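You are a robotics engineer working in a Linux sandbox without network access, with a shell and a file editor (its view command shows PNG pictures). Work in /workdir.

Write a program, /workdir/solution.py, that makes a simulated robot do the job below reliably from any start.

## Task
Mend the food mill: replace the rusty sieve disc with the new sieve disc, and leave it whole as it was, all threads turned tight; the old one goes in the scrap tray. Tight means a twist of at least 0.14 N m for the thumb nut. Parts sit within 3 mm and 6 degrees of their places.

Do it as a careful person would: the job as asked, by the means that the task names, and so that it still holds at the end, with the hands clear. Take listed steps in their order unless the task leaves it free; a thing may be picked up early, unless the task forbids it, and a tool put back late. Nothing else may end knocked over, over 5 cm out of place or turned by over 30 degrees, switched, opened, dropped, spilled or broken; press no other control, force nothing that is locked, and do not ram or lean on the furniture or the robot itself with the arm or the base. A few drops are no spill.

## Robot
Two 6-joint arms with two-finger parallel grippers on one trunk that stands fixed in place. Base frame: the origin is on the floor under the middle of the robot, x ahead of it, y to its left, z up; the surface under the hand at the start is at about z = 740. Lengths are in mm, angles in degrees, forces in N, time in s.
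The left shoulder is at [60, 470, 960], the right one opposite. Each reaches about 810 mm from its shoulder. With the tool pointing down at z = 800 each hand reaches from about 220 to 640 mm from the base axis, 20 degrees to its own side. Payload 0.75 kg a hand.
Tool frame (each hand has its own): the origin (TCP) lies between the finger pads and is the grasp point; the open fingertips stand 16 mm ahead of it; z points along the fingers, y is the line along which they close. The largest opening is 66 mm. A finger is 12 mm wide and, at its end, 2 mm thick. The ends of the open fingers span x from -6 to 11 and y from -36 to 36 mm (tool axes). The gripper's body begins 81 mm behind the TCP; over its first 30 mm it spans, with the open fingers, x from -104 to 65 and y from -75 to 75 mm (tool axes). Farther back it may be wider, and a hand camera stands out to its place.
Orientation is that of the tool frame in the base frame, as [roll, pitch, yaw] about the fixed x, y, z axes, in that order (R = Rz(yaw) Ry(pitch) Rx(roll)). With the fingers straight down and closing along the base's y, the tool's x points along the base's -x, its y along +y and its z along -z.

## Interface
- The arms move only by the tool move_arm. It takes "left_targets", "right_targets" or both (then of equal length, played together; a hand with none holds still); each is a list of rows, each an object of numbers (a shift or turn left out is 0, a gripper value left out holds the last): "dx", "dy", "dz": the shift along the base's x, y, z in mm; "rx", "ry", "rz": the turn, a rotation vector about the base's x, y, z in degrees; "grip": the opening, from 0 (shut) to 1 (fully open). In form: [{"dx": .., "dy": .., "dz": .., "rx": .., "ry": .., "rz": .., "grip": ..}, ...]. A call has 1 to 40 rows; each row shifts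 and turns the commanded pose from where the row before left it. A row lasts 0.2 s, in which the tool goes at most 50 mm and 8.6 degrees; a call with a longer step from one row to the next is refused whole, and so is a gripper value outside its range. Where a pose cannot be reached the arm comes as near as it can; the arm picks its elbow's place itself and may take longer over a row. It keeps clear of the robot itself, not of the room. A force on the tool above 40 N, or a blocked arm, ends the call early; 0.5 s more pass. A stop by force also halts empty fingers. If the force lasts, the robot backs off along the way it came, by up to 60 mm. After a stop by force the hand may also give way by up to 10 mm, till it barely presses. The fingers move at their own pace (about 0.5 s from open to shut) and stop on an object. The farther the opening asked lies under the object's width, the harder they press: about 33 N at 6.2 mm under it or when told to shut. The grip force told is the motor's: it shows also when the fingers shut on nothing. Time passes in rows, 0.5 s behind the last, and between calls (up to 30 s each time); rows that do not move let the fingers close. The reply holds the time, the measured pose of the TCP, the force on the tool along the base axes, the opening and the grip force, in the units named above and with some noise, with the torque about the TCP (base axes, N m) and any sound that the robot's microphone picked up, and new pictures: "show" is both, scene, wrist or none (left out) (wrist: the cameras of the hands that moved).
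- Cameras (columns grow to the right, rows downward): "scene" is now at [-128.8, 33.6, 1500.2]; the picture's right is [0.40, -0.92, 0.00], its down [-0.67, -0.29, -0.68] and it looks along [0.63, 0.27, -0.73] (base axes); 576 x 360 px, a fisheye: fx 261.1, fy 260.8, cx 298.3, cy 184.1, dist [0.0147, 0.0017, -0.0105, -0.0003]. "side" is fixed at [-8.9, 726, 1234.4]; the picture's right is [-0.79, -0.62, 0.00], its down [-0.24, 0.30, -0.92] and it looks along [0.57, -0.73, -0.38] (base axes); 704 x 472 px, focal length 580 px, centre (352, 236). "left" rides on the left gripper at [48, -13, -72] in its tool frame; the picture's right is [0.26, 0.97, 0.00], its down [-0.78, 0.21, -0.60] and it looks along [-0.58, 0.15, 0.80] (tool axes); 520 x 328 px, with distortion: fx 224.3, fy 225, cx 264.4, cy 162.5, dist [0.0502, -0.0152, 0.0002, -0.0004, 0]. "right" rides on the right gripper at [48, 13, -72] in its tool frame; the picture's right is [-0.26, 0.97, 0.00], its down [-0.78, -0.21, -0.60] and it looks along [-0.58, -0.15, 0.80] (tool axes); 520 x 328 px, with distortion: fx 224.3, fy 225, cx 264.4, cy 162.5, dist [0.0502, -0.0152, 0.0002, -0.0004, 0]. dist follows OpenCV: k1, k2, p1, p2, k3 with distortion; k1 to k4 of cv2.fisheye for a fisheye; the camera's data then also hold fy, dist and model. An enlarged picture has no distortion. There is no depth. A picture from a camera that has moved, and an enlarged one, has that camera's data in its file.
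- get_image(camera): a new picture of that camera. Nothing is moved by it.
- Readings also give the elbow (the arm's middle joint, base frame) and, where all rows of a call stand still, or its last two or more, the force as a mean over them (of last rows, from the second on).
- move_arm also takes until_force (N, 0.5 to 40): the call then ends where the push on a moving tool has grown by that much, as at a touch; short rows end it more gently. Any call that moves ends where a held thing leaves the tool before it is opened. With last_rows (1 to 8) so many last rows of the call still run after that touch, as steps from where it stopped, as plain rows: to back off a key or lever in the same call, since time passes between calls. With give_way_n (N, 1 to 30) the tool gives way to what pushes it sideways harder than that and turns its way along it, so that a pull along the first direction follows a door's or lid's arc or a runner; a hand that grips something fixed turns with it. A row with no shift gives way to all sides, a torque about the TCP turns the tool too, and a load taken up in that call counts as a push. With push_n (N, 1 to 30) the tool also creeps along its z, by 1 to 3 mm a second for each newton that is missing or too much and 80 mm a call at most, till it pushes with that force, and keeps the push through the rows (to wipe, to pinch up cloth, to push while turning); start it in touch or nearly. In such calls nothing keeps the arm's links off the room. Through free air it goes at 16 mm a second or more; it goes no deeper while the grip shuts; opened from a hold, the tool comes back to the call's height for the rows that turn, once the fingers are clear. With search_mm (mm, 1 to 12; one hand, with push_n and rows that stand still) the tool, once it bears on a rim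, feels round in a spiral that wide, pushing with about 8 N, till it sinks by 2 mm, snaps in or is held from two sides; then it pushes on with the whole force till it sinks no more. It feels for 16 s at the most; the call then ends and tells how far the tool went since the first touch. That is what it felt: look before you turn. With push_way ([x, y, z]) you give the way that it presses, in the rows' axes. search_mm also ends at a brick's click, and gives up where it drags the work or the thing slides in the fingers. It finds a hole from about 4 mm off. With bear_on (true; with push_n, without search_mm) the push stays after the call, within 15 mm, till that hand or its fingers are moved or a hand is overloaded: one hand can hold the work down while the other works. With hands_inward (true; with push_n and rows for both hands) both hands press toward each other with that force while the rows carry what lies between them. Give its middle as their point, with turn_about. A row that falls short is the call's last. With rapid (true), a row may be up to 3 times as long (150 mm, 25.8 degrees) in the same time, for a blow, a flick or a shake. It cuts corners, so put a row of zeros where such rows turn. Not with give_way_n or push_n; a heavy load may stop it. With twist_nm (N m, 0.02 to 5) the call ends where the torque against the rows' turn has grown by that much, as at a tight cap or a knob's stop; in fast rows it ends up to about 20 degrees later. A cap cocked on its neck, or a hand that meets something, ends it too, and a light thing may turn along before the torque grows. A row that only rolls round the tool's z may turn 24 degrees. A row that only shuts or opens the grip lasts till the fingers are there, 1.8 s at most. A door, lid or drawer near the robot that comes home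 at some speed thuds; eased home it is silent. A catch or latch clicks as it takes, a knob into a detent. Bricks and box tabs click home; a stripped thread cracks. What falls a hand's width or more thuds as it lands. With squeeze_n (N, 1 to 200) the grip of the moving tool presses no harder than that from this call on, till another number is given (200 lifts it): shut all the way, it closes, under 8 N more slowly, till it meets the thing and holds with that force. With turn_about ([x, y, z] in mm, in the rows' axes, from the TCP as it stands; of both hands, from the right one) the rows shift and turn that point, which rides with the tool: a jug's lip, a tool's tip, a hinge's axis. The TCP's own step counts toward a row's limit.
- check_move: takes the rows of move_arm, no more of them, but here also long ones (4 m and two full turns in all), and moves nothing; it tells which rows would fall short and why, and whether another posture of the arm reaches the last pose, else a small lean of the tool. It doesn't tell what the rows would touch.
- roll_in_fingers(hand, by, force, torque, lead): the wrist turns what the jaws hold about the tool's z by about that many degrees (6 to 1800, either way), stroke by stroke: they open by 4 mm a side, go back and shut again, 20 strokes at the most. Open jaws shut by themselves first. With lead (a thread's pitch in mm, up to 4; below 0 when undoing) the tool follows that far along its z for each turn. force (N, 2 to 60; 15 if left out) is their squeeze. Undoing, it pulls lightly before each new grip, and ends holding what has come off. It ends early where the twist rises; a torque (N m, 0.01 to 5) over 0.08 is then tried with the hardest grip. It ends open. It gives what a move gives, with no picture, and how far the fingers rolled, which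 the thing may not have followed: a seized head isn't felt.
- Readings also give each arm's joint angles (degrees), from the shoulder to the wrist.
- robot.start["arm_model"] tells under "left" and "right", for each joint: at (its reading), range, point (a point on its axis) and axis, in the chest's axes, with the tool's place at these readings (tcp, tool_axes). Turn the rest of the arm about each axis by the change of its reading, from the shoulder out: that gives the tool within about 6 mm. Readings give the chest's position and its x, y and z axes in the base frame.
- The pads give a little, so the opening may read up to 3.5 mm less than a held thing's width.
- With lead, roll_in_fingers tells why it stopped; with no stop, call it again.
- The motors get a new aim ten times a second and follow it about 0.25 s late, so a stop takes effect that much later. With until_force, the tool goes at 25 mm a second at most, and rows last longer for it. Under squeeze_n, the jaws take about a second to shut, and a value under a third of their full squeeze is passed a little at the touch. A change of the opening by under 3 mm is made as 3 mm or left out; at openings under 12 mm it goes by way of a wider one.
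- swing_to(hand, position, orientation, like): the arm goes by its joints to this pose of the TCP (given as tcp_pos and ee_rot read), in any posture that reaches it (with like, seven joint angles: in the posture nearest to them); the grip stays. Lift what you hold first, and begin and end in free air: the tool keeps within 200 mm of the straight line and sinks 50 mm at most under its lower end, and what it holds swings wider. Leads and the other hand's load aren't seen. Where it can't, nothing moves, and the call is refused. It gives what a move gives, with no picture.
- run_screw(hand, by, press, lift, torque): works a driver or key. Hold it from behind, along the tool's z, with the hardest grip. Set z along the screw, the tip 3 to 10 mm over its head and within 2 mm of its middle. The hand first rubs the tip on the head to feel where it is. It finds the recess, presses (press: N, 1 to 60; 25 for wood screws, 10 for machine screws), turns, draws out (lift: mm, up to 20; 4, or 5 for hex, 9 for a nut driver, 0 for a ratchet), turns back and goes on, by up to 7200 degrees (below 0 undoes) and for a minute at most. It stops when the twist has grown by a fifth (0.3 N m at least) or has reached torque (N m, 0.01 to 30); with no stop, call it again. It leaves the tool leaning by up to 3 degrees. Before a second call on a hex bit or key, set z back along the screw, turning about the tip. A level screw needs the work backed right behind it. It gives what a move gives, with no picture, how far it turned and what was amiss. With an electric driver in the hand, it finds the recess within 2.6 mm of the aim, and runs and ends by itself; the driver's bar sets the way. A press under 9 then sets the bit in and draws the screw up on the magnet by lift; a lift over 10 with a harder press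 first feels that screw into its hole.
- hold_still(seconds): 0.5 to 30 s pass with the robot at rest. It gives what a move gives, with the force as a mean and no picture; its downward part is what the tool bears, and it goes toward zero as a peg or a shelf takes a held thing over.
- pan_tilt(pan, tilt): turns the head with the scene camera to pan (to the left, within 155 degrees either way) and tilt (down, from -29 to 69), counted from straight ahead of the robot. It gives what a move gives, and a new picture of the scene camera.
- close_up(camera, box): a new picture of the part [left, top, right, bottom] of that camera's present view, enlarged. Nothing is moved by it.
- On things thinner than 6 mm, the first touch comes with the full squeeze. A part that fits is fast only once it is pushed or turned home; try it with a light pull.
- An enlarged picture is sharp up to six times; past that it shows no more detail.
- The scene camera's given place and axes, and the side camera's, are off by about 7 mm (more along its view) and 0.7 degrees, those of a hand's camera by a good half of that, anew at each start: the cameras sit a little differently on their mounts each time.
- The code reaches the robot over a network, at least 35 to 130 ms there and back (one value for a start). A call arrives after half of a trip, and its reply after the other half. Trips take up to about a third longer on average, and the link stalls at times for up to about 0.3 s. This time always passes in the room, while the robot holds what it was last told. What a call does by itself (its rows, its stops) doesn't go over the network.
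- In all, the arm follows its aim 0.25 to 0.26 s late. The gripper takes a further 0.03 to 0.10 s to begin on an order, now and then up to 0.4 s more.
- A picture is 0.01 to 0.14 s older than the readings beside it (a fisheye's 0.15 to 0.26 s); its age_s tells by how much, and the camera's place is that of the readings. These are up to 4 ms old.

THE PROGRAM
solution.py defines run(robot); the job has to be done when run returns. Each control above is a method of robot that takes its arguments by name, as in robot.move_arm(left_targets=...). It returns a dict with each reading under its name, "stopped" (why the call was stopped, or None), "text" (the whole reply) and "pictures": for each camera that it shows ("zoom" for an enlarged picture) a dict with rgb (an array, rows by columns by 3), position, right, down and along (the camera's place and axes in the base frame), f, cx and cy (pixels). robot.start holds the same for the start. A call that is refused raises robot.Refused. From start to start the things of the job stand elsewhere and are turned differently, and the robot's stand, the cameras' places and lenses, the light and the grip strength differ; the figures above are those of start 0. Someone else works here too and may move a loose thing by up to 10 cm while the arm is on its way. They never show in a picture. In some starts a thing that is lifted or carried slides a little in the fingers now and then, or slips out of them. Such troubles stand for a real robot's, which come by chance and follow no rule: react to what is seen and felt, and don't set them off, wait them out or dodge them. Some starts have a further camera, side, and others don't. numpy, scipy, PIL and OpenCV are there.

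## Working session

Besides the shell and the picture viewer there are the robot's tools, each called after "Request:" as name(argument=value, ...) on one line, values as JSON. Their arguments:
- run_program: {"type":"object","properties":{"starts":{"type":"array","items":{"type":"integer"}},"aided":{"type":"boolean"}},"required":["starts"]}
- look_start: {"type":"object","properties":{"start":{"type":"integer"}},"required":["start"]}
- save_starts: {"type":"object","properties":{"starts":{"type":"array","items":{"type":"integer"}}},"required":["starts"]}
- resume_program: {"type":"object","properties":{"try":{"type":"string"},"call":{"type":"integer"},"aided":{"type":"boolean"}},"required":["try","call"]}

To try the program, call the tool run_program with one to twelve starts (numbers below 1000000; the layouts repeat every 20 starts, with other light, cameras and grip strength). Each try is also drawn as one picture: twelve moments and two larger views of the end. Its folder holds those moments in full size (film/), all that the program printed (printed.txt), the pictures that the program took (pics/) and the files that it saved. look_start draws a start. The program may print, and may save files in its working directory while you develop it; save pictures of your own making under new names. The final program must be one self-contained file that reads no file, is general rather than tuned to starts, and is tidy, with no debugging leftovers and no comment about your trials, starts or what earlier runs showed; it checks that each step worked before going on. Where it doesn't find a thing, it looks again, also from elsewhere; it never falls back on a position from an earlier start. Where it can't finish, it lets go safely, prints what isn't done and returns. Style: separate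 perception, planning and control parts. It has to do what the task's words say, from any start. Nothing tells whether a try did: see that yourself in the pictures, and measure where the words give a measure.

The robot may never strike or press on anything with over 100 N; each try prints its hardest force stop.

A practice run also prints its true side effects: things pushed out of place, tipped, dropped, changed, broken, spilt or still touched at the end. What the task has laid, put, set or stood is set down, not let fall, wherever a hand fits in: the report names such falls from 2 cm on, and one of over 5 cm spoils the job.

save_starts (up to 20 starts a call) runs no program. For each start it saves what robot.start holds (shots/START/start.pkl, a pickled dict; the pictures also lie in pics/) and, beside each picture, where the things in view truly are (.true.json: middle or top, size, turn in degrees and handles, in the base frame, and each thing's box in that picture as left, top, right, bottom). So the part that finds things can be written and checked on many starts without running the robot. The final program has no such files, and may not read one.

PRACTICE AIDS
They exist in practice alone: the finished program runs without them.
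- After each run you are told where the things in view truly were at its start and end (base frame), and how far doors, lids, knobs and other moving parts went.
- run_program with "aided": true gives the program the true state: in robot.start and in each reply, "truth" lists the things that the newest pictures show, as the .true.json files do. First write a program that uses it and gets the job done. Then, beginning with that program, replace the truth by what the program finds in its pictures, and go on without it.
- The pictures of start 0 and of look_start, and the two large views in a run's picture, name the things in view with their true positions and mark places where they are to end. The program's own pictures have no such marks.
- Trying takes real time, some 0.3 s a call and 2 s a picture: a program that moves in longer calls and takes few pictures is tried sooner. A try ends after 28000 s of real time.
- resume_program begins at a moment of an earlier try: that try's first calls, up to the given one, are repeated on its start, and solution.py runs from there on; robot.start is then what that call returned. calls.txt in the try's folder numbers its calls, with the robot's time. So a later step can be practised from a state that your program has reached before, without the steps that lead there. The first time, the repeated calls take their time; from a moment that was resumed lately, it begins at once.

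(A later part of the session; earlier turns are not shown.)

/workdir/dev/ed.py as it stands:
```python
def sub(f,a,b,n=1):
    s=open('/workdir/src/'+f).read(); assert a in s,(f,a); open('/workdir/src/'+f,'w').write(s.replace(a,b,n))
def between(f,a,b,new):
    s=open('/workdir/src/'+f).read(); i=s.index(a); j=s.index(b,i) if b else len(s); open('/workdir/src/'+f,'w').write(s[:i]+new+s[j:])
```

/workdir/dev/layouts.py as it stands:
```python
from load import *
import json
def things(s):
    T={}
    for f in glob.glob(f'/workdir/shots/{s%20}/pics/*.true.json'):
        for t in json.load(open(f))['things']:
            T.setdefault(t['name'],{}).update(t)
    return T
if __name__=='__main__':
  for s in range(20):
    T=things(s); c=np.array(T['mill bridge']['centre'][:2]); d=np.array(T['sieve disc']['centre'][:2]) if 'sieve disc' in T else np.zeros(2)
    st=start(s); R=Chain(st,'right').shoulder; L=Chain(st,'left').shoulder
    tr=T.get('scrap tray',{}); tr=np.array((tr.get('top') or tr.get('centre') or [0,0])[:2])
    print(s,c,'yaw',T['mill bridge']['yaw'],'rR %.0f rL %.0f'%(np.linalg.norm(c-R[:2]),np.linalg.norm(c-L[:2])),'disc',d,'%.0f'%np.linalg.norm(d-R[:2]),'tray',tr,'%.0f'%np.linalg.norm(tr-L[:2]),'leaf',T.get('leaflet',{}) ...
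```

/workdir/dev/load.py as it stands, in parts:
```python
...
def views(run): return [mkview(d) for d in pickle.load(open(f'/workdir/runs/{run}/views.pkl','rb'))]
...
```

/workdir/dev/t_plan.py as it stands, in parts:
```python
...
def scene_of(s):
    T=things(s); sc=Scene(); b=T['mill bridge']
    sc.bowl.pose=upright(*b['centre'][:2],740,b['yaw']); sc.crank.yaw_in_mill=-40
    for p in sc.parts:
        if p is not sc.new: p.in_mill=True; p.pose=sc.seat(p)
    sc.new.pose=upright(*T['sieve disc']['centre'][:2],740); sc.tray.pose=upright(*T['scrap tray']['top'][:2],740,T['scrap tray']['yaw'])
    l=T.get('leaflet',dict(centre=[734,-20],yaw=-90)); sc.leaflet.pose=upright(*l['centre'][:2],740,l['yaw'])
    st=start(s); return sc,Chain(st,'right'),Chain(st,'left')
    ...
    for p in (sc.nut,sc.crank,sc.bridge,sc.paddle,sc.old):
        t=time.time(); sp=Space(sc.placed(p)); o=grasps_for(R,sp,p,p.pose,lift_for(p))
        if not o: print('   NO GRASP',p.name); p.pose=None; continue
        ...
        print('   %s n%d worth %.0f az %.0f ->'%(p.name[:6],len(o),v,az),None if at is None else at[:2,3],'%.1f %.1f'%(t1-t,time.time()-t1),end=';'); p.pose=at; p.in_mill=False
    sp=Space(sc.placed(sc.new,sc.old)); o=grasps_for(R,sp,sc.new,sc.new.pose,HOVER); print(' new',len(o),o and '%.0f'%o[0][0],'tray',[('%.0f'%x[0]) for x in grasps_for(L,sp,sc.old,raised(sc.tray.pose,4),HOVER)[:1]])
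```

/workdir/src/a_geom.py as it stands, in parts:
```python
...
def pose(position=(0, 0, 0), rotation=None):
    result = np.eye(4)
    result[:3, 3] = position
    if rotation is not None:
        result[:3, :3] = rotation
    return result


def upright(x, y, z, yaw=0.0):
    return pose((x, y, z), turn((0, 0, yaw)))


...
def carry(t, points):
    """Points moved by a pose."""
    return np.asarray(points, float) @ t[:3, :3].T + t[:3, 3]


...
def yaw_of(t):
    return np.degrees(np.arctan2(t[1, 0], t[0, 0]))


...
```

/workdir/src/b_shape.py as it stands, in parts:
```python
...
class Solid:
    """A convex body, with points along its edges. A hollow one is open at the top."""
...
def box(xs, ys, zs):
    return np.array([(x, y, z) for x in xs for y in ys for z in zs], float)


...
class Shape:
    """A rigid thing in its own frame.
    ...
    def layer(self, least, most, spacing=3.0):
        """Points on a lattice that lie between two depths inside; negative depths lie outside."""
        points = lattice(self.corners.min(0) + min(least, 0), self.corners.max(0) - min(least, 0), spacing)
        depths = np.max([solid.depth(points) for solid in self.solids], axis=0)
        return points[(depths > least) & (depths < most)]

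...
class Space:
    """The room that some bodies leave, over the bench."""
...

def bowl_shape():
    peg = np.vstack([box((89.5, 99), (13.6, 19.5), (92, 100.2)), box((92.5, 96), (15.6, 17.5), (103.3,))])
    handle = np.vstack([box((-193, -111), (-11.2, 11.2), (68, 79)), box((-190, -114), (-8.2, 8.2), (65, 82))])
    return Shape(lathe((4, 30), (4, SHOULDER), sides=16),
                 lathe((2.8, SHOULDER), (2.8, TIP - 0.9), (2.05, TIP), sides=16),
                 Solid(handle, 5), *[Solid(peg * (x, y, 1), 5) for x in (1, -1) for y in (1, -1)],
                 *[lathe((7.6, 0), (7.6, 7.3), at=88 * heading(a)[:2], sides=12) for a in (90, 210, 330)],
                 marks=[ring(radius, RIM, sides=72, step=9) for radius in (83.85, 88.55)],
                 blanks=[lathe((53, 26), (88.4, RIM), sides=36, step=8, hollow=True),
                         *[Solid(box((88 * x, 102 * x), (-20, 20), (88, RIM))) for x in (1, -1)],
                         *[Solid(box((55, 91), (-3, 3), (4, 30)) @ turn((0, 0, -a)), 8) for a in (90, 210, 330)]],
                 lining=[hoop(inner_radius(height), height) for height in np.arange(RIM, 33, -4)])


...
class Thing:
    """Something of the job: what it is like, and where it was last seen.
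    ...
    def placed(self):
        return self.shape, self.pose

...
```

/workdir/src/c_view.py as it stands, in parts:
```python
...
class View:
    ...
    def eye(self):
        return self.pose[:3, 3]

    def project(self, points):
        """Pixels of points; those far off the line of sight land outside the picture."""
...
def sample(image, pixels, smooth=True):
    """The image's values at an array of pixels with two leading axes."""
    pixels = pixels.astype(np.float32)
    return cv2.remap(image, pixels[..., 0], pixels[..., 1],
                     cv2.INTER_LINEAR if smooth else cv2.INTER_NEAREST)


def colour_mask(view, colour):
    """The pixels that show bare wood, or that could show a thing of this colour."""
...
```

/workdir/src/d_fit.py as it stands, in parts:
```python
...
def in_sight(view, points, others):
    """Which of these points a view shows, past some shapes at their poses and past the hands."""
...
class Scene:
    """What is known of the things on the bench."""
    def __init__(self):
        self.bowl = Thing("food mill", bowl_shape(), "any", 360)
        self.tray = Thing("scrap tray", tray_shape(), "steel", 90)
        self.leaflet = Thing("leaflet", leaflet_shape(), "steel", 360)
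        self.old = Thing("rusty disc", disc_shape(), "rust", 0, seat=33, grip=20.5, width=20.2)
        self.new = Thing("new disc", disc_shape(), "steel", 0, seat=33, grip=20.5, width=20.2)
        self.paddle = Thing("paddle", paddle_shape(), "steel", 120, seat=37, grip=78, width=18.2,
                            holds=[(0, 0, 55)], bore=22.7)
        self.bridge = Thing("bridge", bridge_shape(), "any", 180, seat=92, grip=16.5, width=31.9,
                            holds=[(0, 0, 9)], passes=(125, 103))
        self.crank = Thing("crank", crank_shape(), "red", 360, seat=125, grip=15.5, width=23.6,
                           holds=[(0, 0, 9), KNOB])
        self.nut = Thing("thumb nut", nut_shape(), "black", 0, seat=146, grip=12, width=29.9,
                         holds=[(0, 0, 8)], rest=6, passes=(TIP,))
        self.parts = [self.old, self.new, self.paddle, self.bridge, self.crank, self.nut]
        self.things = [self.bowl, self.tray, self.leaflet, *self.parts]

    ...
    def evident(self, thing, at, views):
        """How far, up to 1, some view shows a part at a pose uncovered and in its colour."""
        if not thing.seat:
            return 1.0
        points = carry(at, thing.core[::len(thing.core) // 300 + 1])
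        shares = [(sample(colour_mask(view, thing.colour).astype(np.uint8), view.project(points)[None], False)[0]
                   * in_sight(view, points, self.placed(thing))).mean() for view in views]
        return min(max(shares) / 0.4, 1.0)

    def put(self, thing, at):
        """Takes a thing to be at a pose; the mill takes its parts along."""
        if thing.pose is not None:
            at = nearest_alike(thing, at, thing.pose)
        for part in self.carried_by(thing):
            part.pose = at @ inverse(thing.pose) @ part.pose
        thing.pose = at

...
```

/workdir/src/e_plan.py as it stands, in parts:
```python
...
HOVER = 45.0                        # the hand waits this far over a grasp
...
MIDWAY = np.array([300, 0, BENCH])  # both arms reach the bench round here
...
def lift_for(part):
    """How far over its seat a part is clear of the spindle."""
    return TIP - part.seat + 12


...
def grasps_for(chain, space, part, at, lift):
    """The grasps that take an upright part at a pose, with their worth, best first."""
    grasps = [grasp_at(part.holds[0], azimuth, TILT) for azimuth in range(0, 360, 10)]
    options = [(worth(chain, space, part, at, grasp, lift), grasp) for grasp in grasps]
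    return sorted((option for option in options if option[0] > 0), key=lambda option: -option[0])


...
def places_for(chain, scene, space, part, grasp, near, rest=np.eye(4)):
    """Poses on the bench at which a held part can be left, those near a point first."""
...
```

```bash
cd /workdir/dev; sed -i "s#'/workdir/src/'+f#'/workdir/src/'+f.removesuffix('.py')+'.py'#g" ed.py; python e1.py && sed -i 's/sp=Space(sc.placed(p))/sp=Space([(BODY,np.eye(4))]+sc.placed(p))/; s/sp=Space(sc.placed(sc.new,sc.old))/sp=Space([(BODY,np.eye(4))]+sc.placed(sc.new,sc.old))/' t_plan.py && time python t_plan.py "range(20)" 2>&1 | cut -c1-330 | awk 'NR>6' | sed 's/ worth//g; s/ [0-9.]* [0-9.]*;/;/g' | cut -c1-260
```

```text
0 [467. -83.] strokes [(0, 32), (None, 0)] 0.1s watch 43 20.9
   thumb  n19 38 az 52 -> [ 438. -260.];   crank n13 35 az 72 -> [ 318. -220.];   bridge n13 36 az 42 -> [ 378. -380.];   paddle n17 36 az 62 -> [ 538. -520.];   rusty  n13 25 az 12 -> [298. -40.]; new 28 29 tray ['30']
1 [353. -33.] strokes [(0, 32), (8, 17)] 0.2s watch 57 20.2
   thumb  n24 39 az 59 -> [ 358. -220.];   crank n16 36 az 39 -> [ 278. -320.];   bridge n15 34 az 29 -> [ 478. -460.];   paddle n21 35 az 29 -> [ 518. -160.];   rusty  n19 24 az 99 -> None; new 28 29 tray ['30']
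2 [ 398. -133.] strokes [(0, 32), (None, 0)] 0.1s watch 42 20.9
   thumb  n32 35 az 22 -> [ 418. -320.];   crank n22 33 az 12 -> [ 398. -460.];   bridge n20 33 az 82 -> [ 478. -560.];   paddle n27 33 az 82 -> [ 298. -320.];   rusty  n26 23 az -28 -> [298.  40.]; new 30 29 tray ['31']
3 [ 368. -135.] strokes [(0, 31), (None, 0)] 0.1s watch 44 20.9
   thumb  n33 35 az 24 -> [ 478. -400.];   crank n23 33 az 14 -> [ 438. -520.];   bridge n21 32 az 84 -> [ 578. -500.];   paddle n30 33 az 4 -> [ 498. -280.];   rusty  n25 23 az 144 -> [298.  40.]; new 26 28 tray ['30']
4 [381. -43.] strokes [(0, 32), (16, 13)] 0.2s watch 52 20.3
   thumb  n23 39 az 55 -> [ 358. -220.];   crank n14 37 az 55 -> [ 478. -440.];   bridge n16 35 az 25 -> [ 318. -360.];   paddle n20 35 az 25 -> [ 278. -180.];   rusty  n16 24 az 15 -> None; new 28 29 tray ['30']
5 [ 440. -103.] strokes [(0, 32), (None, 0)] 0.1s watch 43 20.9
   thumb  n24 39 az 47 -> [ 478. -420.];   crank n14 36 az 47 -> [ 298. -240.];   bridge n16 34 az 77 -> [ 478. -540.];   paddle n21 35 az 17 -> [ 598. -380.];   rusty  n17 23 az -3 -> [298.  40.]; new 16 29 tray ['29']
6 [ 373. -145.] strokes [(0, 32), (None, 0)] 0.1s watch 42 20.9
   thumb  n33 35 az 69 -> [ 418. -340.];   crank n23 33 az 79 -> [ 478. -460.];   bridge n23 32 az 99 -> [ 558. -340.];   paddle n30 32 az 89 -> [ 298. -300.];   rusty  n20 22 az 149 -> [478.  20.]; new 22 27 tray ['30']
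7 [ 367. -136.] strokes [(0, 31), (None, 0)] 0.1s watch 44 20.8
   thumb  n33 35 az 27 -> [ 438. -300.];   crank n23 33 az 17 -> [ 478. -560.];   bridge n21 33 az 87 -> [ 558. -380.];   paddle n29 33 az 87 -> [ 278. -300.];   rusty  n22 23 az -3 -> [298.  40.]; new 26 29 tray ['30']
8 [ 368. -158.] strokes [(0, 32), (None, 0)] 0.1s watch 41 21.4
   thumb  n33 35 az 18 -> [ 438. -340.];   crank n23 33 az 78 -> [ 478. -460.];   bridge n23 32 az 88 -> [ 378. -520.];   paddle n32 32 az 88 -> [ 558. -360.];   rusty  n19 23 az -22 -> [478.   0.]; new 21 27 tray ['30']
9 [408.   9.] strokes [(8, 12), (0, 31)] 0.1s watch 58 20.1
   thumb  n16 38 az 49 -> [ 318. -140.];   crank n10 38 az 59 -> [ 458. -380.];   bridge n12 38 az 59 -> [ 578. -280.];   paddle n12 38 az 49 -> [ 278. -280.];   rusty  n11 25 az 49 -> None; new 28 29 tray ['30']
10 [ 386. -128.] strokes [(0, 32), (None, 0)] 0.1s watch 43 20.9
   thumb  n33 35 az 30 -> [ 418. -320.];   crank n23 34 az 20 -> [ 338. -420.];   bridge n21 32 az 80 -> [ 538. -280.];   paddle n28 33 az 10 -> [ 398. -540.];   rusty  n26 23 az -30 -> [298.  40.]; new 28 29 tray ['30']
11 [ 385. -110.] strokes [(0, 31), (None, 0)] 0.1s watch 46 20.8
   thumb  n31 36 az 29 -> [ 418. -300.];   crank n21 34 az 79 -> [ 298. -300.];   bridge n21 32 az -21 -> [ 538. -260.];   paddle n26 33 az 9 -> [ 358. -480.];   rusty  n21 23 az 99 -> [358.  80.]; new 28 29 tray ['30']
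12 [ 349. -134.] strokes [(0, 31), (None, 0)] 0.1s watch 46 20.8
   thumb  n32 35 az 74 -> [ 458. -260.];   crank n22 33 az 84 -> [ 478. -520.];   bridge n23 32 az 94 -> [ 278. -320.];   paddle n32 32 az 94 -> [ 338. -520.];   rusty  n20 23 az -16 -> [438.  40.]; new 26 29 tray ['30']
13 [ 415. -105.] strokes [(0, 32), (None, 0)] 0.1s watch 44 20.8
   thumb  n27 38 az 47 -> [ 438. -300.];   crank n17 35 az 27 -> [ 478. -440.];   bridge n18 34 az 77 -> [ 258. -200.];   paddle n23 34 az 77 -> [ 458. -560.];   rusty  n20 23 az -3 -> [298.  40.]; new 24 27 tray ['30']
14 [422. -80.] strokes [(0, 31), (None, 0)] 0.1s watch 46 20.7
   thumb  n23 39 az 46 -> [ 498. -240.];   crank n13 37 az 46 -> [ 478. -480.];   bridge n14 35 az 76 -> [ 278. -220.];   paddle n21 35 az 76 -> [ 558. -380.];   rusty  n18 24 az -4 -> [298.  60.]; new 27 29 tray ['30']
15 [ 362. -154.] strokes [(0, 32), (None, 0)] 0.1s watch 42 21.0
   thumb  n32 35 az 72 -> [ 418. -340.];   crank n22 31 az 72 -> [ 478. -460.];   bridge n22 32 az 2 -> [ 398. -560.];   paddle n32 32 az 2 -> [ 598. -460.];   rusty  n19 23 az -28 -> [298.   0.]; new 21 26 tray ['30']
16 [ 403. -185.] strokes [(0, 31), (None, 0)] 0.1s watch 38 24.3
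   thumb  n33 34 az 70 -> [ 458. -380.];   crank n23 33 az 70 -> [ 498. -500.];   bridge n24 33 az 80 -> [ 618. -480.];   paddle n31 33 az 80 -> [ 398. -560.];   rusty  n20 23 az -20 -> [298. -40.]; new 24 28 tray ['30']
17 [ 382. -116.] strokes [(0, 31), (None, 0)] 0.1s watch 46 20.8
   thumb  n32 36 az 32 -> [ 358. -280.];   crank n22 33 az 82 -> [ 478. -520.];   bridge n21 32 az -18 -> [ 318. -420.];   paddle n26 33 az 12 -> [ 578. -460.];   rusty  n22 23 az 102 -> [338.  80.]; new 27 29 tray ['30']
18 [ 361. -128.] strokes [(0, 31), (None, 0)] 0.1s watch 46 20.8
   thumb  n33 35 az 24 -> [ 418. -300.];   crank n22 33 az 14 -> [ 298. -340.];   bridge n20 32 az 94 -> [ 538. -340.];   paddle n30 32 az 4 -> [ 538. -540.];   rusty  n25 23 az 144 -> [298.  60.]; new 26 29 tray ['30']
19 [424. -81.] strokes [(0, 32), (None, 0)] 0.1s watch 46 20.7
   thumb  n23 39 az 47 -> [ 458. -300.];   crank n13 37 az 47 -> [ 478. -420.];   bridge n14 34 az 77 -> [ 478. -540.];   paddle n21 34 az 17 -> [ 518. -240.];   rusty  n18 24 az 7 -> [298.  60.]; new 26 28 tray ['30']
real	0m50.314s
user	0m53.982s
sys	0m0.675s
```

```bash
cd /workdir/dev; cat > t_a.py <<'EOF'
from t_plan import *
for s in range(20):
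    sc,R,L=scene_of(s)
    for p in (sc.nut,sc.crank,sc.bridge,sc.paddle): p.pose=None
    p=sc.old; sp=Space([(BODY,np.eye(4))]+sc.placed(p))
    o=grasps_for(L,sp,p,p.pose,lift_for(p)); r=grasps_for(R,sp,p,p.pose,lift_for(p))
    ok=[]
    for v,g in r[:6]:
        at=next((a for a in places_for(R,sc,sp,p,g,MIDWAY) if np.linalg.norm((a[:3,3]-L.shoulder)[:2])<660 and grasps_for(L,sp,p,a,HOVER)),None)
        ok.append(None if at is None else at[:2,3].astype(int).tolist())
    print(s,sc.bowl.pose[:2,3],round(yaw_of(sc.bowl.pose)),'left',len(o),[round(x[0]) for x in o[:1]],ok,'tray',sc.tray.pose[:2,3])
EOF
python t_a.py
```

```text
0 [467. -83.] -48 left 0 [] [[298, -120], [298, -120], [298, -120], [298, -120], [298, -120], [298, -120]] tray [525. 295.]
1 [353. -33.] -121 left 12 [24] [None, None, None, None, None, None] tray [475. 295.]
2 [ 398. -133.] -128 left 0 [] [[298, 40], [298, 40], [298, 40], [298, 40], [298, 40], [298, 40]] tray [525. 245.]
3 [ 368. -135.] -116 left 0 [] [[298, 40], [298, 40], [298, 40], [298, 40], [298, 40], [298, 40]] tray [525. 195.]
4 [381. -43.] -65 left 9 [21] [None, None, None, None, None, None] tray [425. 295.]
5 [ 440. -103.] -83 left 0 [] [[298, 0], [298, 0], [298, 0], [298, 0], [298, 0], [298, 0]] tray [575. 245.]
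6 [ 373. -145.] -61 left 0 [] [[478, 20], [478, 20], [478, 20], [478, 20], [478, 20], [478, 20]] tray [425. 195.]
7 [ 367. -136.] -103 left 0 [] [[298, 40], [298, 40], [298, 40], [298, 40], [298, 40], [298, 40]] tray [425. 195.]
8 [ 368. -158.] -82 left 0 [] [[298, 140], [298, 140], [298, 140], [298, 140], [298, 140], [298, 140]] tray [475. 195.]
9 [408.   9.] -91 left 12 [25] [[298, -120], [298, -120], [298, -120], [298, -120], [298, -120], [298, -120]] tray [425. 295.]
10 [ 386. -128.] -130 left 0 [] [[298, 40], [298, 40], [298, 40], [298, 40], [298, 40], [298, 40]] tray [525. 195.]
11 [ 385. -110.] -41 left 1 [9] [[338, 100], [338, 100], [338, 100], [338, 100], [338, 100], [338, 100]] tray [525. 195.]
12 [ 349. -134.] -76 left 0 [] [[438, 40], [438, 40], [438, 40], [438, 40], [438, 40], [438, 40]] tray [425. 195.]
13 [ 415. -105.] -93 left 0 [] [[298, 40], [298, 40], [298, 40], [298, 40], [298, 40], [298, 40]] tray [425. 195.]
14 [422. -80.] -104 left 5 [13] [[298, 60], [298, 60], [298, 60], [298, 60], [298, 60], [298, 60]] tray [475. 245.]
15 [ 362. -154.] -88 left 0 [] [[298, 0], [298, 0], [298, 0], [298, 0], [298, 0], [298, 0]] tray [475. 195.]
16 [ 403. -185.] -80 left 0 [] [[298, 0], [298, 0], [298, 0], [298, 0], [298, 0], [298, 0]] tray [475. 195.]
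17 [ 382. -116.] -38 left 0 [] [[338, 80], [338, 80], [338, 80], [338, 80], [338, 80], [338, 80]] tray [475. 245.]
18 [ 361. -128.] -116 left 0 [] [[298, 60], [298, 60], [298, 60], [298, 60], [298, 60], [298, 60]] tray [475. 195.]
19 [424. -81.] -103 left 4 [13] [[298, 60], [298, 60], [298, 60], [298, 60], [298, 60], [298, 60]] tray [475. 295.]
```

```bash
cd /workdir/dev; cat > e1.py <<'EOF'
from ed import *
sub('b_shape','''    handle = np.vstack([box((-193, -111), (-11.2, 11.2), (68, 79)), box((-190, -114), (-8.2, 8.2), (65, 82))])
''','')
sub('b_shape','Solid(handle, 5), *[','HANDLE, *[')
sub('b_shape','''def bowl_shape():''','''HANDLE = Solid(np.vstack([box((-193, -111), (-11.2, 11.2), (68, 79)), box((-190, -114), (-8.2, 8.2), (65, 82))]), 5)


def bowl_shape():''')
between('d_fit','''        """How far, up to 1, some view shows a part at a pose''','''    def put(self''','''        """How far, up to 1, some view shows a part, or the mill's red handle, uncovered and in its colour."""
        if thing.core is None:
            return 1.0
        points = carry(at, thing.core[::len(thing.core) // 300 + 1])
        masks = [colour_mask(view, thing.colour if thing.seat else "red").astype(np.uint8) for view in views]
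        shares = [(sample(mask, view.project(points)[None], False)[0] * in_sight(view, points, self.placed(thing))).mean()
                  for mask, view in zip(masks, views)]
        return min(max(shares) / 0.4, 1.0)

''')
sub('d_fit','''        self.tray = Thing(''','''        self.bowl.core = Shape(HANDLE).layer(0.5, np.inf)
        self.tray = Thing(''')
EOF
python e1.py; grep -n "Dropped\|left the tool" ../runs/0{2,3}*/log.txt | grep -v "^../runs/03[5678]" | grep "!! \(lift\|put_down\|thread_on\|pick\)" | cut -c1-140; cat t_cal.py; cat sv.py
```

```text
../runs/021_start0/log.txt:140: 199      !! put_down Dropped [thumb nut]
../runs/027_start0/log.txt:440: 483    !! thread_on Dropped [the bridge is not where it was]
../runs/027_start15/log.txt:173: 212      !! put_down Dropped [the bridge is not where it was]
../runs/032_start2/log.txt:299: 332        !! lift Dropped [the new disc is not where it was]
../runs/032_start2/log.txt:300: 332      !! pick Dropped [the new disc is not where it was]
../runs/032_start4/log.txt:155: 195        !! lift Dropped [the crank is not where it was]
../runs/032_start4/log.txt:156: 195      !! pick Dropped [the crank is not where it was]
../runs/034_start0/log.txt:254: 291        !! lift Dropped [the rusty disc is not where it was]
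../runs/034_start0/log.txt:255: 291      !! pick Dropped [the rusty disc is not where it was]
../runs/034_start12/log.txt:172: 227      !! put_down Dropped [the crank is not where it was]
../runs/034_start12/log.txt:288: 340        !! lift Dropped [the rusty disc is not where it was]
../runs/034_start12/log.txt:289: 340      !! pick Dropped [the rusty disc is not where it was]
from load import *
import sys
for run in sys.argv[1:]:
  for off in (0,35):
    vs=[v for v in views(run) if v.side and v.call<=56]
    state=pickle.load(open(f'/workdir/runs/{run}/states.pkl','rb'))[0]
    chains={}
    for side,d in zip(('right','left'),state['arms']):
        c=Chain.__new__(Chain); c.__dict__.update(d['chain']); chains[side]=c
    chains['left'].errors=chains['left'].errors.copy(); chains['left'].errors[6]=off
    t=time.time(); r=calibrate(chains,vs); print(run,off,'%.2f %.0fs'%(r,time.time()-t),chains['right'].errors[:11],chains['left'].errors[:11])
from load import *
import sys
run=sys.argv[1]; vs=views(run); sc=Scene(); by={t.name:t for t in sc.things}; ims=[]
K=float(sys.argv[3]) if len(sys.argv)>3 else 1.2
for n in eval(sys.argv[2]):
    v=[x for x in vs if x.n==n][0]; fits=getattr(v,'fits',{})
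    k=K*520/max(v.rgb.shape[:2])
    im=cv2.resize((255*(v.rgb/255.)**.7).astype(np.uint8),None,fx=k,fy=k,interpolation=cv2.INTER_CUBIC); txt='V%d c%d %s'%(n,v.call,v.side)
    for i,(name,(g,at,s,steps,others)) in enumerate(fits.items()):
        p,a,t,l=seen_edges(by[name].shape,at,v,[(by[o].shape,t) for o,t in others])
        for x in (v.project(p)+.5)*k-.5: cv2.circle(im,tuple(np.round(x*16).astype(int)),14,[(0,255,0),(255,0,255),(0,255,255),(255,255,0)][i%4],-1,cv2.LINE_AA,4)
        txt+=' %s %.2f'%(name.split()[-1],s)
    cv2.putText(im,txt,(4,16),0,0.5,(0,0,0),3); cv2.putText(im,txt,(4,16),0,0.5,(255,255,0),1); ims.append(im)
sheet(ims,min(len(ims),int(sys.argv[4]) if len(sys.argv)>4 else 3))
```

```bash
cd /workdir/dev; cat > t_a.py <<'EOF'
from load import *
import os
sc=Scene(); by={t.name:t for t in sc.things}
for run in sorted(os.listdir('/workdir/runs')):
    if run[:3] not in('034','036'): continue
    vs=views(run); out=[]
    for v in vs:
        f=getattr(v,'fits',{}).get('food mill')
        if f and v.side and f[3].shape==(3,6) and f[3][0,0]==3 and f[3][2,5]==3:
            out.append('%d:%.2f/%.2f/%.2f'%(v.n,f[2],sc.evident(sc.bowl,f[1],[v]),sc.evident(sc.bowl,f[1]@upright(0,0,0,180),[v])))
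    print(run,' '.join(out[:10]))
EOF
python t_a.py
```

```text
034_start0 28:0.47/0.00/0.00 29:0.47/0.00/0.00 59:0.48/0.00/1.00 60:0.48/0.00/0.43 78:0.54/0.00/0.00 79:0.54/0.00/0.00 97:0.59/0.00/0.00 98:0.59/0.00/0.00 107:0.57/0.00/0.00 108:0.57/0.00/0.00
034_start1 28:0.42/0.00/0.00 29:0.42/0.45/0.00 131:0.55/0.03/0.00 132:0.55/0.00/0.00
034_start10 28:0.52/1.00/0.00 29:0.52/1.00/0.00 142:0.62/1.00/0.00 143:0.62/1.00/0.00
034_start11 28:0.39/0.00/0.00 29:0.39/0.46/0.00 125:0.51/0.00/0.00 126:0.51/0.38/0.00
034_start12 28:0.50/0.00/0.00 29:0.50/0.00/0.00 166:0.65/0.00/0.00 167:0.65/0.00/0.04 168:0.67/0.00/0.00 169:0.67/0.00/0.04 173:0.62/0.00/0.00 174:0.62/0.00/0.06
034_start13 28:0.46/0.00/0.61 29:0.46/0.00/0.00 128:0.70/0.01/0.00 129:0.70/0.00/0.00
034_start4 28:0.44/0.00/0.00 29:0.44/0.00/0.00 57:0.65/0.00/0.19 58:0.65/0.00/1.00 60:0.55/0.00/0.00 61:0.55/0.00/0.00 63:0.57/0.00/0.00 64:0.57/0.00/0.00 66:0.58/0.00/0.00 67:0.58/0.00/0.00
034_start9 28:0.46/1.00/0.37 29:0.46/0.00/0.00 49:0.47/0.00/0.00 50:0.47/0.00/0.15 147:0.43/0.00/0.00 148:0.43/0.00/0.00
036_start0 28:0.47/0.00/0.00 29:0.47/0.00/0.00 81:0.57/0.00/0.79 82:0.57/0.00/0.57 130:0.07/0.00/0.00 131:0.07/0.00/0.00 136:0.49/0.00/0.00 137:0.49/0.00/0.00
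036_start14 28:0.44/0.00/0.00 29:0.44/0.01/0.00 100:0.63/0.00/0.00 101:0.63/0.00/0.00 106:0.62/0.00/0.00 107:0.62/0.00/0.00 116:0.66/0.00/1.00 117:0.66/0.00/1.00
036_start15 28:0.56/0.18/0.00 29:0.56/0.00/0.00 87:0.61/0.00/0.00 88:0.61/0.00/0.00 101:0.55/0.00/0.00 102:0.55/0.00/0.00 141:0.61/0.00/0.00 142:0.61/0.00/0.00
036_start16 28:0.54/0.00/0.00 29:0.54/0.00/0.00 92:0.58/0.00/0.00 93:0.58/0.00/0.00 106:0.62/0.00/0.00 107:0.62/0.00/0.00 373:0.11/0.00/0.00 374:0.11/0.18/0.00
036_start17 28:0.44/0.00/0.00 29:0.44/0.00/0.00 87:0.62/0.00/0.00 88:0.62/0.00/0.00 106:0.54/0.00/0.00 107:0.54/0.00/0.00 116:0.64/0.00/1.00 117:0.64/0.00/0.94
036_start18 28:0.43/0.00/0.00 29:0.43/0.00/0.00 153:0.54/0.00/0.00 154:0.54/0.00/0.00 161:0.60/1.00/0.00 162:0.60/1.00/0.00 174:0.55/0.00/0.00 175:0.55/0.00/0.00 257:0.57/0.00/1.00 258:0.57/0.00/1.00
036_start19 28:0.37/0.00/0.00 29:0.37/0.00/0.00
036_start4 28:0.47/0.00/0.00 29:0.47/0.00/0.00 90:0.60/0.00/0.00 91:0.60/0.00/0.00 92:0.55/0.00/0.00 93:0.55/0.00/0.00 94:0.60/0.00/0.00 95:0.60/0.00/0.00
```

```bash
cd /workdir/dev; python sv.py 034_start0 "[28,29,59,60,78,79]" 1.0 3
```

```text
(no output)
```

View /tmp/m.png

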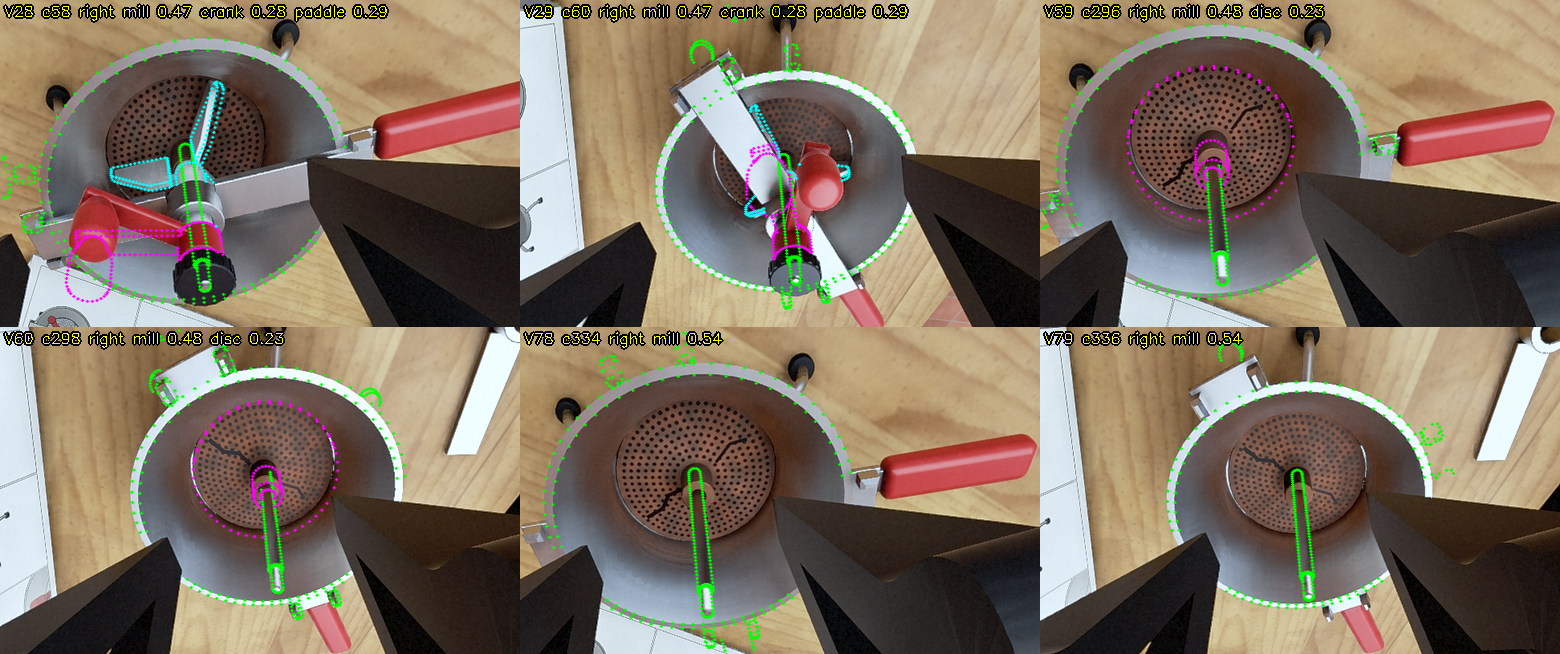

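```bash
cd /workdir; for r in runs/036_*; do echo $r; grep -E "FOUND|FAILED" $r/log.txt | awk '{k=$3 $4 $5; n[k]++; if(n[k]<3) print}' | sed 's/  */ /g; s/bowl \[[^;]*;//; s/astray/a/; s/in_mill/m/; s/False/0/g; s/True/1/g' | cut -c1-190 | head -14; done
```

```text
runs/036_start0
 291 FOUND food mill <461.3 -85.9 740.0 y-52.0 l0.0> mid [436.12 -47.8 821.4 ] a 0 m 0 T: bowl [439, -51, 821] y-53.0 t0
 423 FOUND food mill <470.2 -240.5 740.0 y-76.4 l0.0> mid [ 463.06 -195.4 821.4 ] a 0 m 0 T: bowl [478, -199, 821] y-93.0 t0
 440 FOUND bridge <641.1 -40.8 739.4 y87.8 l0.9> mid [640.91 -40.77 750.35] a 0 m 0 T:  bridge [471, -245, 843] y-93.0 t0
 462 FOUND crank <417.1 -207.3 825.7 y-33.0 l90.5> mid [ 423.55 -234.16 806.12] a 1 m 0 T:  crank [425, -238, 806] y-34.0 t92
 478 FOUND paddle <469.9 -240.7 777.1 y-105.1 l0.1> mid [ 466.75 -252.07 821.16] a 0 m 1 T:  paddle [469, -256, 821] y-105.0 t0
 486 FOUND crank <417.2 -207.5 825.9 y-33.3 l90.3> mid [ 423.51 -234.36 806.32] a 1 m 0 T:  crank [425, -238, 806] y-34.0 t92
 506 FOUND paddle <469.7 -240.5 776.9 y-104.4 l0.1> mid [ 466.7 -251.91 821. ] a 0 m 1 T:  paddle [469, -256, 821] y-105.0 t0
 514 FOUND crank <417.0 -207.2 825.9 y-32.8 l90.5> mid [ 423.46 -234.03 806.25] a 1 m 0 T:  crank [425, -238, 806] y-34.0 t92
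 530 FOUND paddle <469.7 -240.1 776.9 y-104.2 l0.2> mid [ 466.72 -251.58 821. ] a 0 m 1 T:  paddle [469, -256, 821] y-105.0 t0
 538 FOUND crank <416.8 -206.6 825.8 y-33.1 l89.9> mid [ 423.29 -233.54 806.32] a 1 m 0 T:  crank [425, -238, 806] y-34.0 t92
 555 FOUND paddle <469.8 -240.2 776.9 y15.3 l0.2> mid [ 481.14 -236.99 821.04] a 0 m 1 T:  paddle [469, -256, 821] y-105.0 t0
 563 FOUND crank <416.6 -207.7 825.5 y-33.3 l89.9> mid [ 423.04 -234.61 806.08] a 1 m 0 T:  crank [425, -238, 806] y-34.0 t92
 582 FOUND paddle <469.8 -240.3 777.0 y-104.9 l0.2> mid [ 466.7 -251.64 821.17] a 0 m 1 T:  paddle [469, -256, 821] y-105.0 t0
 590 FOUND crank <417.0 -207.4 826.0 y-33.1 l90.6> mid [ 423.4 -234.19 806.37] a 1 m 0 T:  crank [425, -238, 806] y-34.0 t92
runs/036_start14
 227 FOUND crank <472.9 -194.8 750.7 y-174.1 l90.8> mid [ 443.04 -178.77 750.48] a 0 m 0 T:  crank [441, -173, 752] y-174.0 t90
 279 FOUND bridge <474.0 -192.7 738.5 y34.5 l0.7> mid [ 473.88 -192.59 749.48] a 0 m 0 T:  bridge [472, -186, 751] y-145.0 t0
 312 FOUND paddle <512.6 -350.0 740.1 y-122.6 l0.2> mid [ 506.06 -359.96 784.21] a 0 m 0 T:  paddle [506, -353, 784] y-122.0 t0
 350 FOUND rusty disc <445.9 -64.9 810.3 y137.4 l83.6> mid [436.66 -74.12 811.72] a 1 m 0 T:  rusty [434, -69, 812] y-62.0 t83
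 389 FOUND food mill <423.0 -87.3 740.0 y-105.0 l0.0> mid [438.26 -44.31 821.4 ] a 0 m 0 T: bowl [436, -38, 821] y-105.0 t0
 403 FOUND food mill <423.4 -87.4 740.0 y-104.9 l0.0> mid [438.59 -44.38 821.4 ] a 0 m 0 T: bowl [436, -38, 821] y-105.0 t0
 424 FOUND food mill <423.1 -87.5 740.0 y-104.9 l0.0> mid [438.24 -44.42 821.4 ] a 0 m 0 T: bowl [436, -38, 821] y-105.0 t0
 444 FOUND rusty disc <303.1 42.0 739.3 y-0.0 l0.5> mid [302.99 41.97 752.41] a 0 m 0 T:  rusty [300, 47, 753] y29.0 t0
runs/036_start15
 194 FOUND thumb nut <424.2 -317.2 744.9 y-95.7 l36.6> mid [ 420.1 -319.48 751.2 ] a 0 m 0 T:  nut [418, -330, 748] y148.0 t0
 340 FOUND food mill <358.3 -147.6 740.0 y-86.5 l0.0> mid [ 359.07 -101.98 821.4 ] a 0 m 0 T: bowl [364, -109, 821] y-88.0 t0
 361 FOUND rusty disc <362.8 -145.7 756.9 y161.3 l14.5> mid [ 359.72 -146.78 769.67] a 1 m 0 T:  rusty [362, -155, 786] y-88.0 t0
 366 FOUND food mill <358.3 -147.3 740.0 y-86.5 l0.0> mid [ 359.11 -101.71 821.4 ] a 0 m 0 T: bowl [364, -109, 821] y-88.0 t0
 374 FOUND rusty disc <358.2 -147.3 772.5 y72.5 l1.9> mid [ 357.83 -147.32 785.67] a 0 m 1 T:  rusty [362, -155, 786] y-88.0 t0
 457 FOUND new disc <302.4 -391.5 738.7 y0.0 l0.3> mid [ 302.36 -391.43 751.8 ] a 0 m 0 T:  disc [301, -398, 753] y-35.0 t0; rusty [477, 194, 757] y-48.0 t0
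 546 FOUND paddle <333.4 -312.9 768.6 y161.8 l103.2> mid [ 342.2 -270.94 752.8 ] a 0 m 0 T:  paddle [362, -287, 753] y-34.0 t103
 551 FOUND food mill <358.2 -147.8 740.0 y-86.6 l0.0> mid [ 359.11 -102.21 821.4 ] a 0 m 0 T: bowl [364, -109, 821] y-88.0 t0
 560 FOUND paddle <333.4 -313.2 769.0 y161.9 l103.2> mid [ 342.13 -271.27 753.06] a 0 m 0 T:  paddle [362, -287, 753] y-34.0 t103
 560 FAILED the paddle has fallen so that it can't be set up
runs/036_start16
 186 FOUND thumb nut <450.8 -313.1 739.3 y-106.2 l1.5> mid [ 450.62 -312.92 747.17] a 0 m 0 T:  nut [457, -324, 748] y130.0 t0
 220 FOUND crank <505.4 -433.5 738.8 y140.5 l0.4> mid [ 483.92 -415.62 757.98] a 0 m 0 T:  crank [488, -428, 759] y139.0 t0
 253 FOUND bridge <477.4 -489.7 739.0 y-146.7 l0.4> mid [ 477.4 -489.63 749.93] a 0 m 0 T:  bridge [480, -502, 751] y-148.0 t0
 341 FOUND food mill <392.9 -175.4 740.0 y-79.4 l0.0> mid [ 388.03 -129.97 821.4 ] a 0 m 0 T: bowl [399, -140, 821] y-81.0 t0
 362 FOUND rusty disc <392.0 -173.4 778.5 y164.8 l167.1> mid [ 391.28 -170.54 765.72] a 1 m 0 T:  rusty [407, -189, 793] y-83.0 t18
 367 FOUND food mill <393.2 -175.5 740.0 y-79.4 l0.0> mid [ 388.31 -130.15 821.4 ] a 0 m 0 T: bowl [399, -140, 821] y-81.0 t0
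 375 FOUND rusty disc <391.8 -173.7 778.1 y162.2 l8.0> mid [ 392.11 -175.45 791.14] a 0 m 1 T:  rusty [407, -189, 793] y-83.0 t18
 395 FOUND rusty disc <394.8 -178.7 785.2 y-83.3 l0.3> mid [ 394.86 -178.75 798.32] a 0 m 1 T:  rusty [405, -191, 791] y-86.0 t13
 417 FOUND rusty disc <396.1 -179.9 785.0 y-83.8 l0.6> mid [ 396.25 -179.9 798.13] a 0 m 1 T:  rusty [407, -192, 791] y-88.0 t13
 435 FOUND rusty disc <397.7 -181.3 785.0 y-84.5 l0.4> mid [ 397.74 -181.36 798.13] a 0 m 1 T:  rusty [408, -193, 791] y-89.0 t13
 453 FOUND rusty disc <397.6 -182.9 776.7 y-85.8 l0.3> mid [ 397.67 -182.97 789.81] a 0 m 1 T:  rusty [408, -195, 791] y-90.0 t13
 471 FOUND rusty disc <393.3 -187.2 785.0 y-88.6 l0.7> mid [ 393.42 -187.28 798.17] a 0 m 1 T:  rusty [403, -199, 791] y-93.0 t13
 488 FOUND rusty disc <390.0 -193.7 785.4 y-86.4 l0.4> mid [ 389.94 -193.7 798.57] a 0 m 1 T:  rusty [400, -206, 791] y-91.0 t13
 508 FOUND rusty disc <391.2 -196.4 776.7 y-87.8 l0.5> mid [ 391.11 -196.5 789.8 ] a 0 m 1 T:  rusty [401, -208, 791] y-92.0 t13
runs/036_start17
 220 FOUND crank <492.2 -444.7 739.6 y132.6 l3.5> mid [ 473.24 -425.26 759.78] a 0 m 0 T:  crank [476, -417, 760] y133.0 t2
 289 FOUND paddle <528.5 -363.8 741.1 y-35.8 l2.7> mid [ 539.96 -369.8 784.93] a 0 m 0 T:  paddle [541, -360, 785] y-35.0 t3
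 354 FOUND food mill <384.4 -126.9 740.0 y-39.4 l0.0> mid [351.55 -95.25 821.4 ] a 0 m 0 T: bowl [349, -88, 821] y-39.0 t0
 391 FOUND food mill <384.4 -126.9 740.0 y-39.3 l0.0> mid [351.53 -95.3 821.4 ] a 0 m 0 T: bowl [349, -88, 821] y-39.0 t0
 404 FOUND rusty disc <395.9 -117.6 738.9 y100.3 l135.4> mid [ 403.28 -112.14 729.51] a 1 m 0 T:  rusty [383, -120, 786] y-36.0 t0
 444 FAILED the rusty disc is nowhere to be seen
 _recover(self,thing); P('FOUND',thing.name,brief(thing.pose),'mid',None if thing.pose is None else carry(thing.pose,(thing.shape.corners.min(0)+thing.shape.corners.max(0))/2),'a',thing.astr
runs/036_start18
 265 FOUND thumb nut None mid None a 0 m 0 T:  nut [385, -148, 783] y-51.0 t180
 349 FOUND bridge <341.7 -301.8 738.8 y-120.8 l0.7> mid [ 341.57 -301.76 749.75] a 0 m 0 T:  bridge [338, -298, 751] y-121.0 t0
 358 FOUND thumb nut <640.4 551.8 754.1 y29.4 l90.1> mid [644.28 544.97 754.04] a 0 m 0 T:  nut [385, -148, 783] y-51.0 t180
 396 FOUND paddle <364.4 -131.8 777.1 y-116.7 l0.1> mid [ 359.11 -142.45 821.26] a 0 m 1 T:  paddle [354, -139, 821] y-116.0 t0
 455 FOUND rusty disc <298.4 57.3 738.6 y-43.9 l0.8> mid [298.23 57.35 751.7 ] a 0 m 0 T:  rusty [292, 60, 753] y-46.0 t0
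 520 FOUND new disc <378.0 -249.3 767.1 y79.5 l153.7> mid [ 381.77 -244.79 755.29] a 0 m 0 T:  disc [373, -234, 759] y-87.0 t0; rusty [476, 193, 757] y-46.0 t0
 526 FOUND food mill <364.5 -132.0 740.0 y-116.5 l0.0> mid [388.03 -92.9 821.4 ] a 0 m 0 T: bowl [384, -88, 821] y-116.0 t0
 535 FOUND new disc <379.4 -250.3 767.0 y99.1 l153.7> mid [ 382.42 -245.29 755.19] a 0 m 0 T:  disc [373, -234, 759] y-87.0 t0; rusty [476, 193, 757] y-46.0 t0
 540 FOUND food mill <364.6 -131.9 740.0 y-116.5 l0.0> mid [388.08 -92.81 821.4 ] a 0 m 0 T: bowl [384, -88, 821] y-116.0 t0
 549 FOUND new disc <377.9 -237.8 744.3 y105.7 l0.5> mid [ 377.97 -237.92 757.47] a 0 m 0 T:  disc [373, -234, 759] y-87.0 t0; rusty [476, 193, 757] y-46.0 t0
 581 FOUND food mill <407.4 -91.6 740.0 y175.5 l0.0> mid [452.44 -98.8 821.4 ] a 0 m 0 T: bowl [422, -46, 821] y-111.0 t0
 799 FOUND crank <494.6 -335.4 752.0 y120.3 l93.9> mid [ 464.17 -320.75 750.05] a 0 m 0 T:  crank [460, -317, 752] y121.0 t90
 830 FOUND crank <449.1 -437.7 750.9 y173.2 l88.5> mid [ 423.56 -415.51 750.84] a 0 m 0 T:  crank [420, -412, 752] y173.0 t90
 932 FOUND thumb nut <358.5 98.5 735.6 y30.0 l1.9> mid [358.34 98.26 743.41] a 0 m 0 T:  nut [352, 101, 748] y36.0 t180
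runs/036_start19
 238 FOUND thumb nut <323.3 628.1 755.7 y-98.2 l100.6> mid [323.03 620.35 754.21] a 0 m 0 T:  nut [462, -101, 786] y-133.0 t36
 291 FOUND bridge <487.2 -369.6 739.2 y-137.1 l1.7> mid [ 486.97 -369.37 750.18] a 0 m 0 T:  bridge [486, -354, 751] y-136.0 t0
 356 FOUND rusty disc <293.4 39.8 739.3 y-44.7 l0.6> mid [293.3 39.75 752.43] a 0 m 0 T:  rusty [283, 50, 753] y-44.0 t0
 394 FOUND new disc <245.9 -359.5 739.8 y-0.0 l0.6> mid [ 245.97 -359.38 752.95] a 0 m 0 T:  disc [245, -350, 753] y-127.0 t0; rusty [476, 293, 757] y-33.0 t0
runs/036_start4
 220 FOUND crank <374.7 -228.8 738.9 y-85.0 l0.5> mid [ 377.01 -256.71 757.96] a 0 m 0 T:  crank [388, -270, 759] y-87.0 t0
 273 FOUND bridge <458.2 -208.3 740.5 y67.6 l1.3> mid [ 458.12 -208.1 751.47] a 0 m 0 T:  bridge [471, -224, 753] y-114.0 t1
 306 FOUND paddle <490.5 -224.9 773.3 y-61.4 l106.5> mid [ 500.13 -269.49 772.17] a 0 m 0 T:  paddle [499, -284, 756] y-178.0 t106
 341 FOUND rusty disc <414.4 216.7 763.5 y21.1 l154.6> mid [412.73 222.06 751.58] a 0 m 0 T:  rusty [438, 200, 771] y27.0 t21
 346 FOUND food mill <362.7 -31.6 740.0 y-63.8 l0.0> mid [345.78 10.85 821.4 ] a 0 m 0 T: bowl [365, -1, 821] y-65.0 t0
 351 FOUND food mill <362.7 -31.6 740.0 y-63.8 l0.0> mid [345.84 10.78 821.4 ] a 0 m 0 T: bowl [365, -1, 821] y-65.0 t0
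 356 FOUND food mill <362.8 -31.5 740.0 y-63.7 l0.0> mid [345.89 10.86 821.4 ] a 0 m 0 T: bowl [365, -1, 821] y-65.0 t0
 356 FAILED the rusty disc has fallen so that it can't be set up
```

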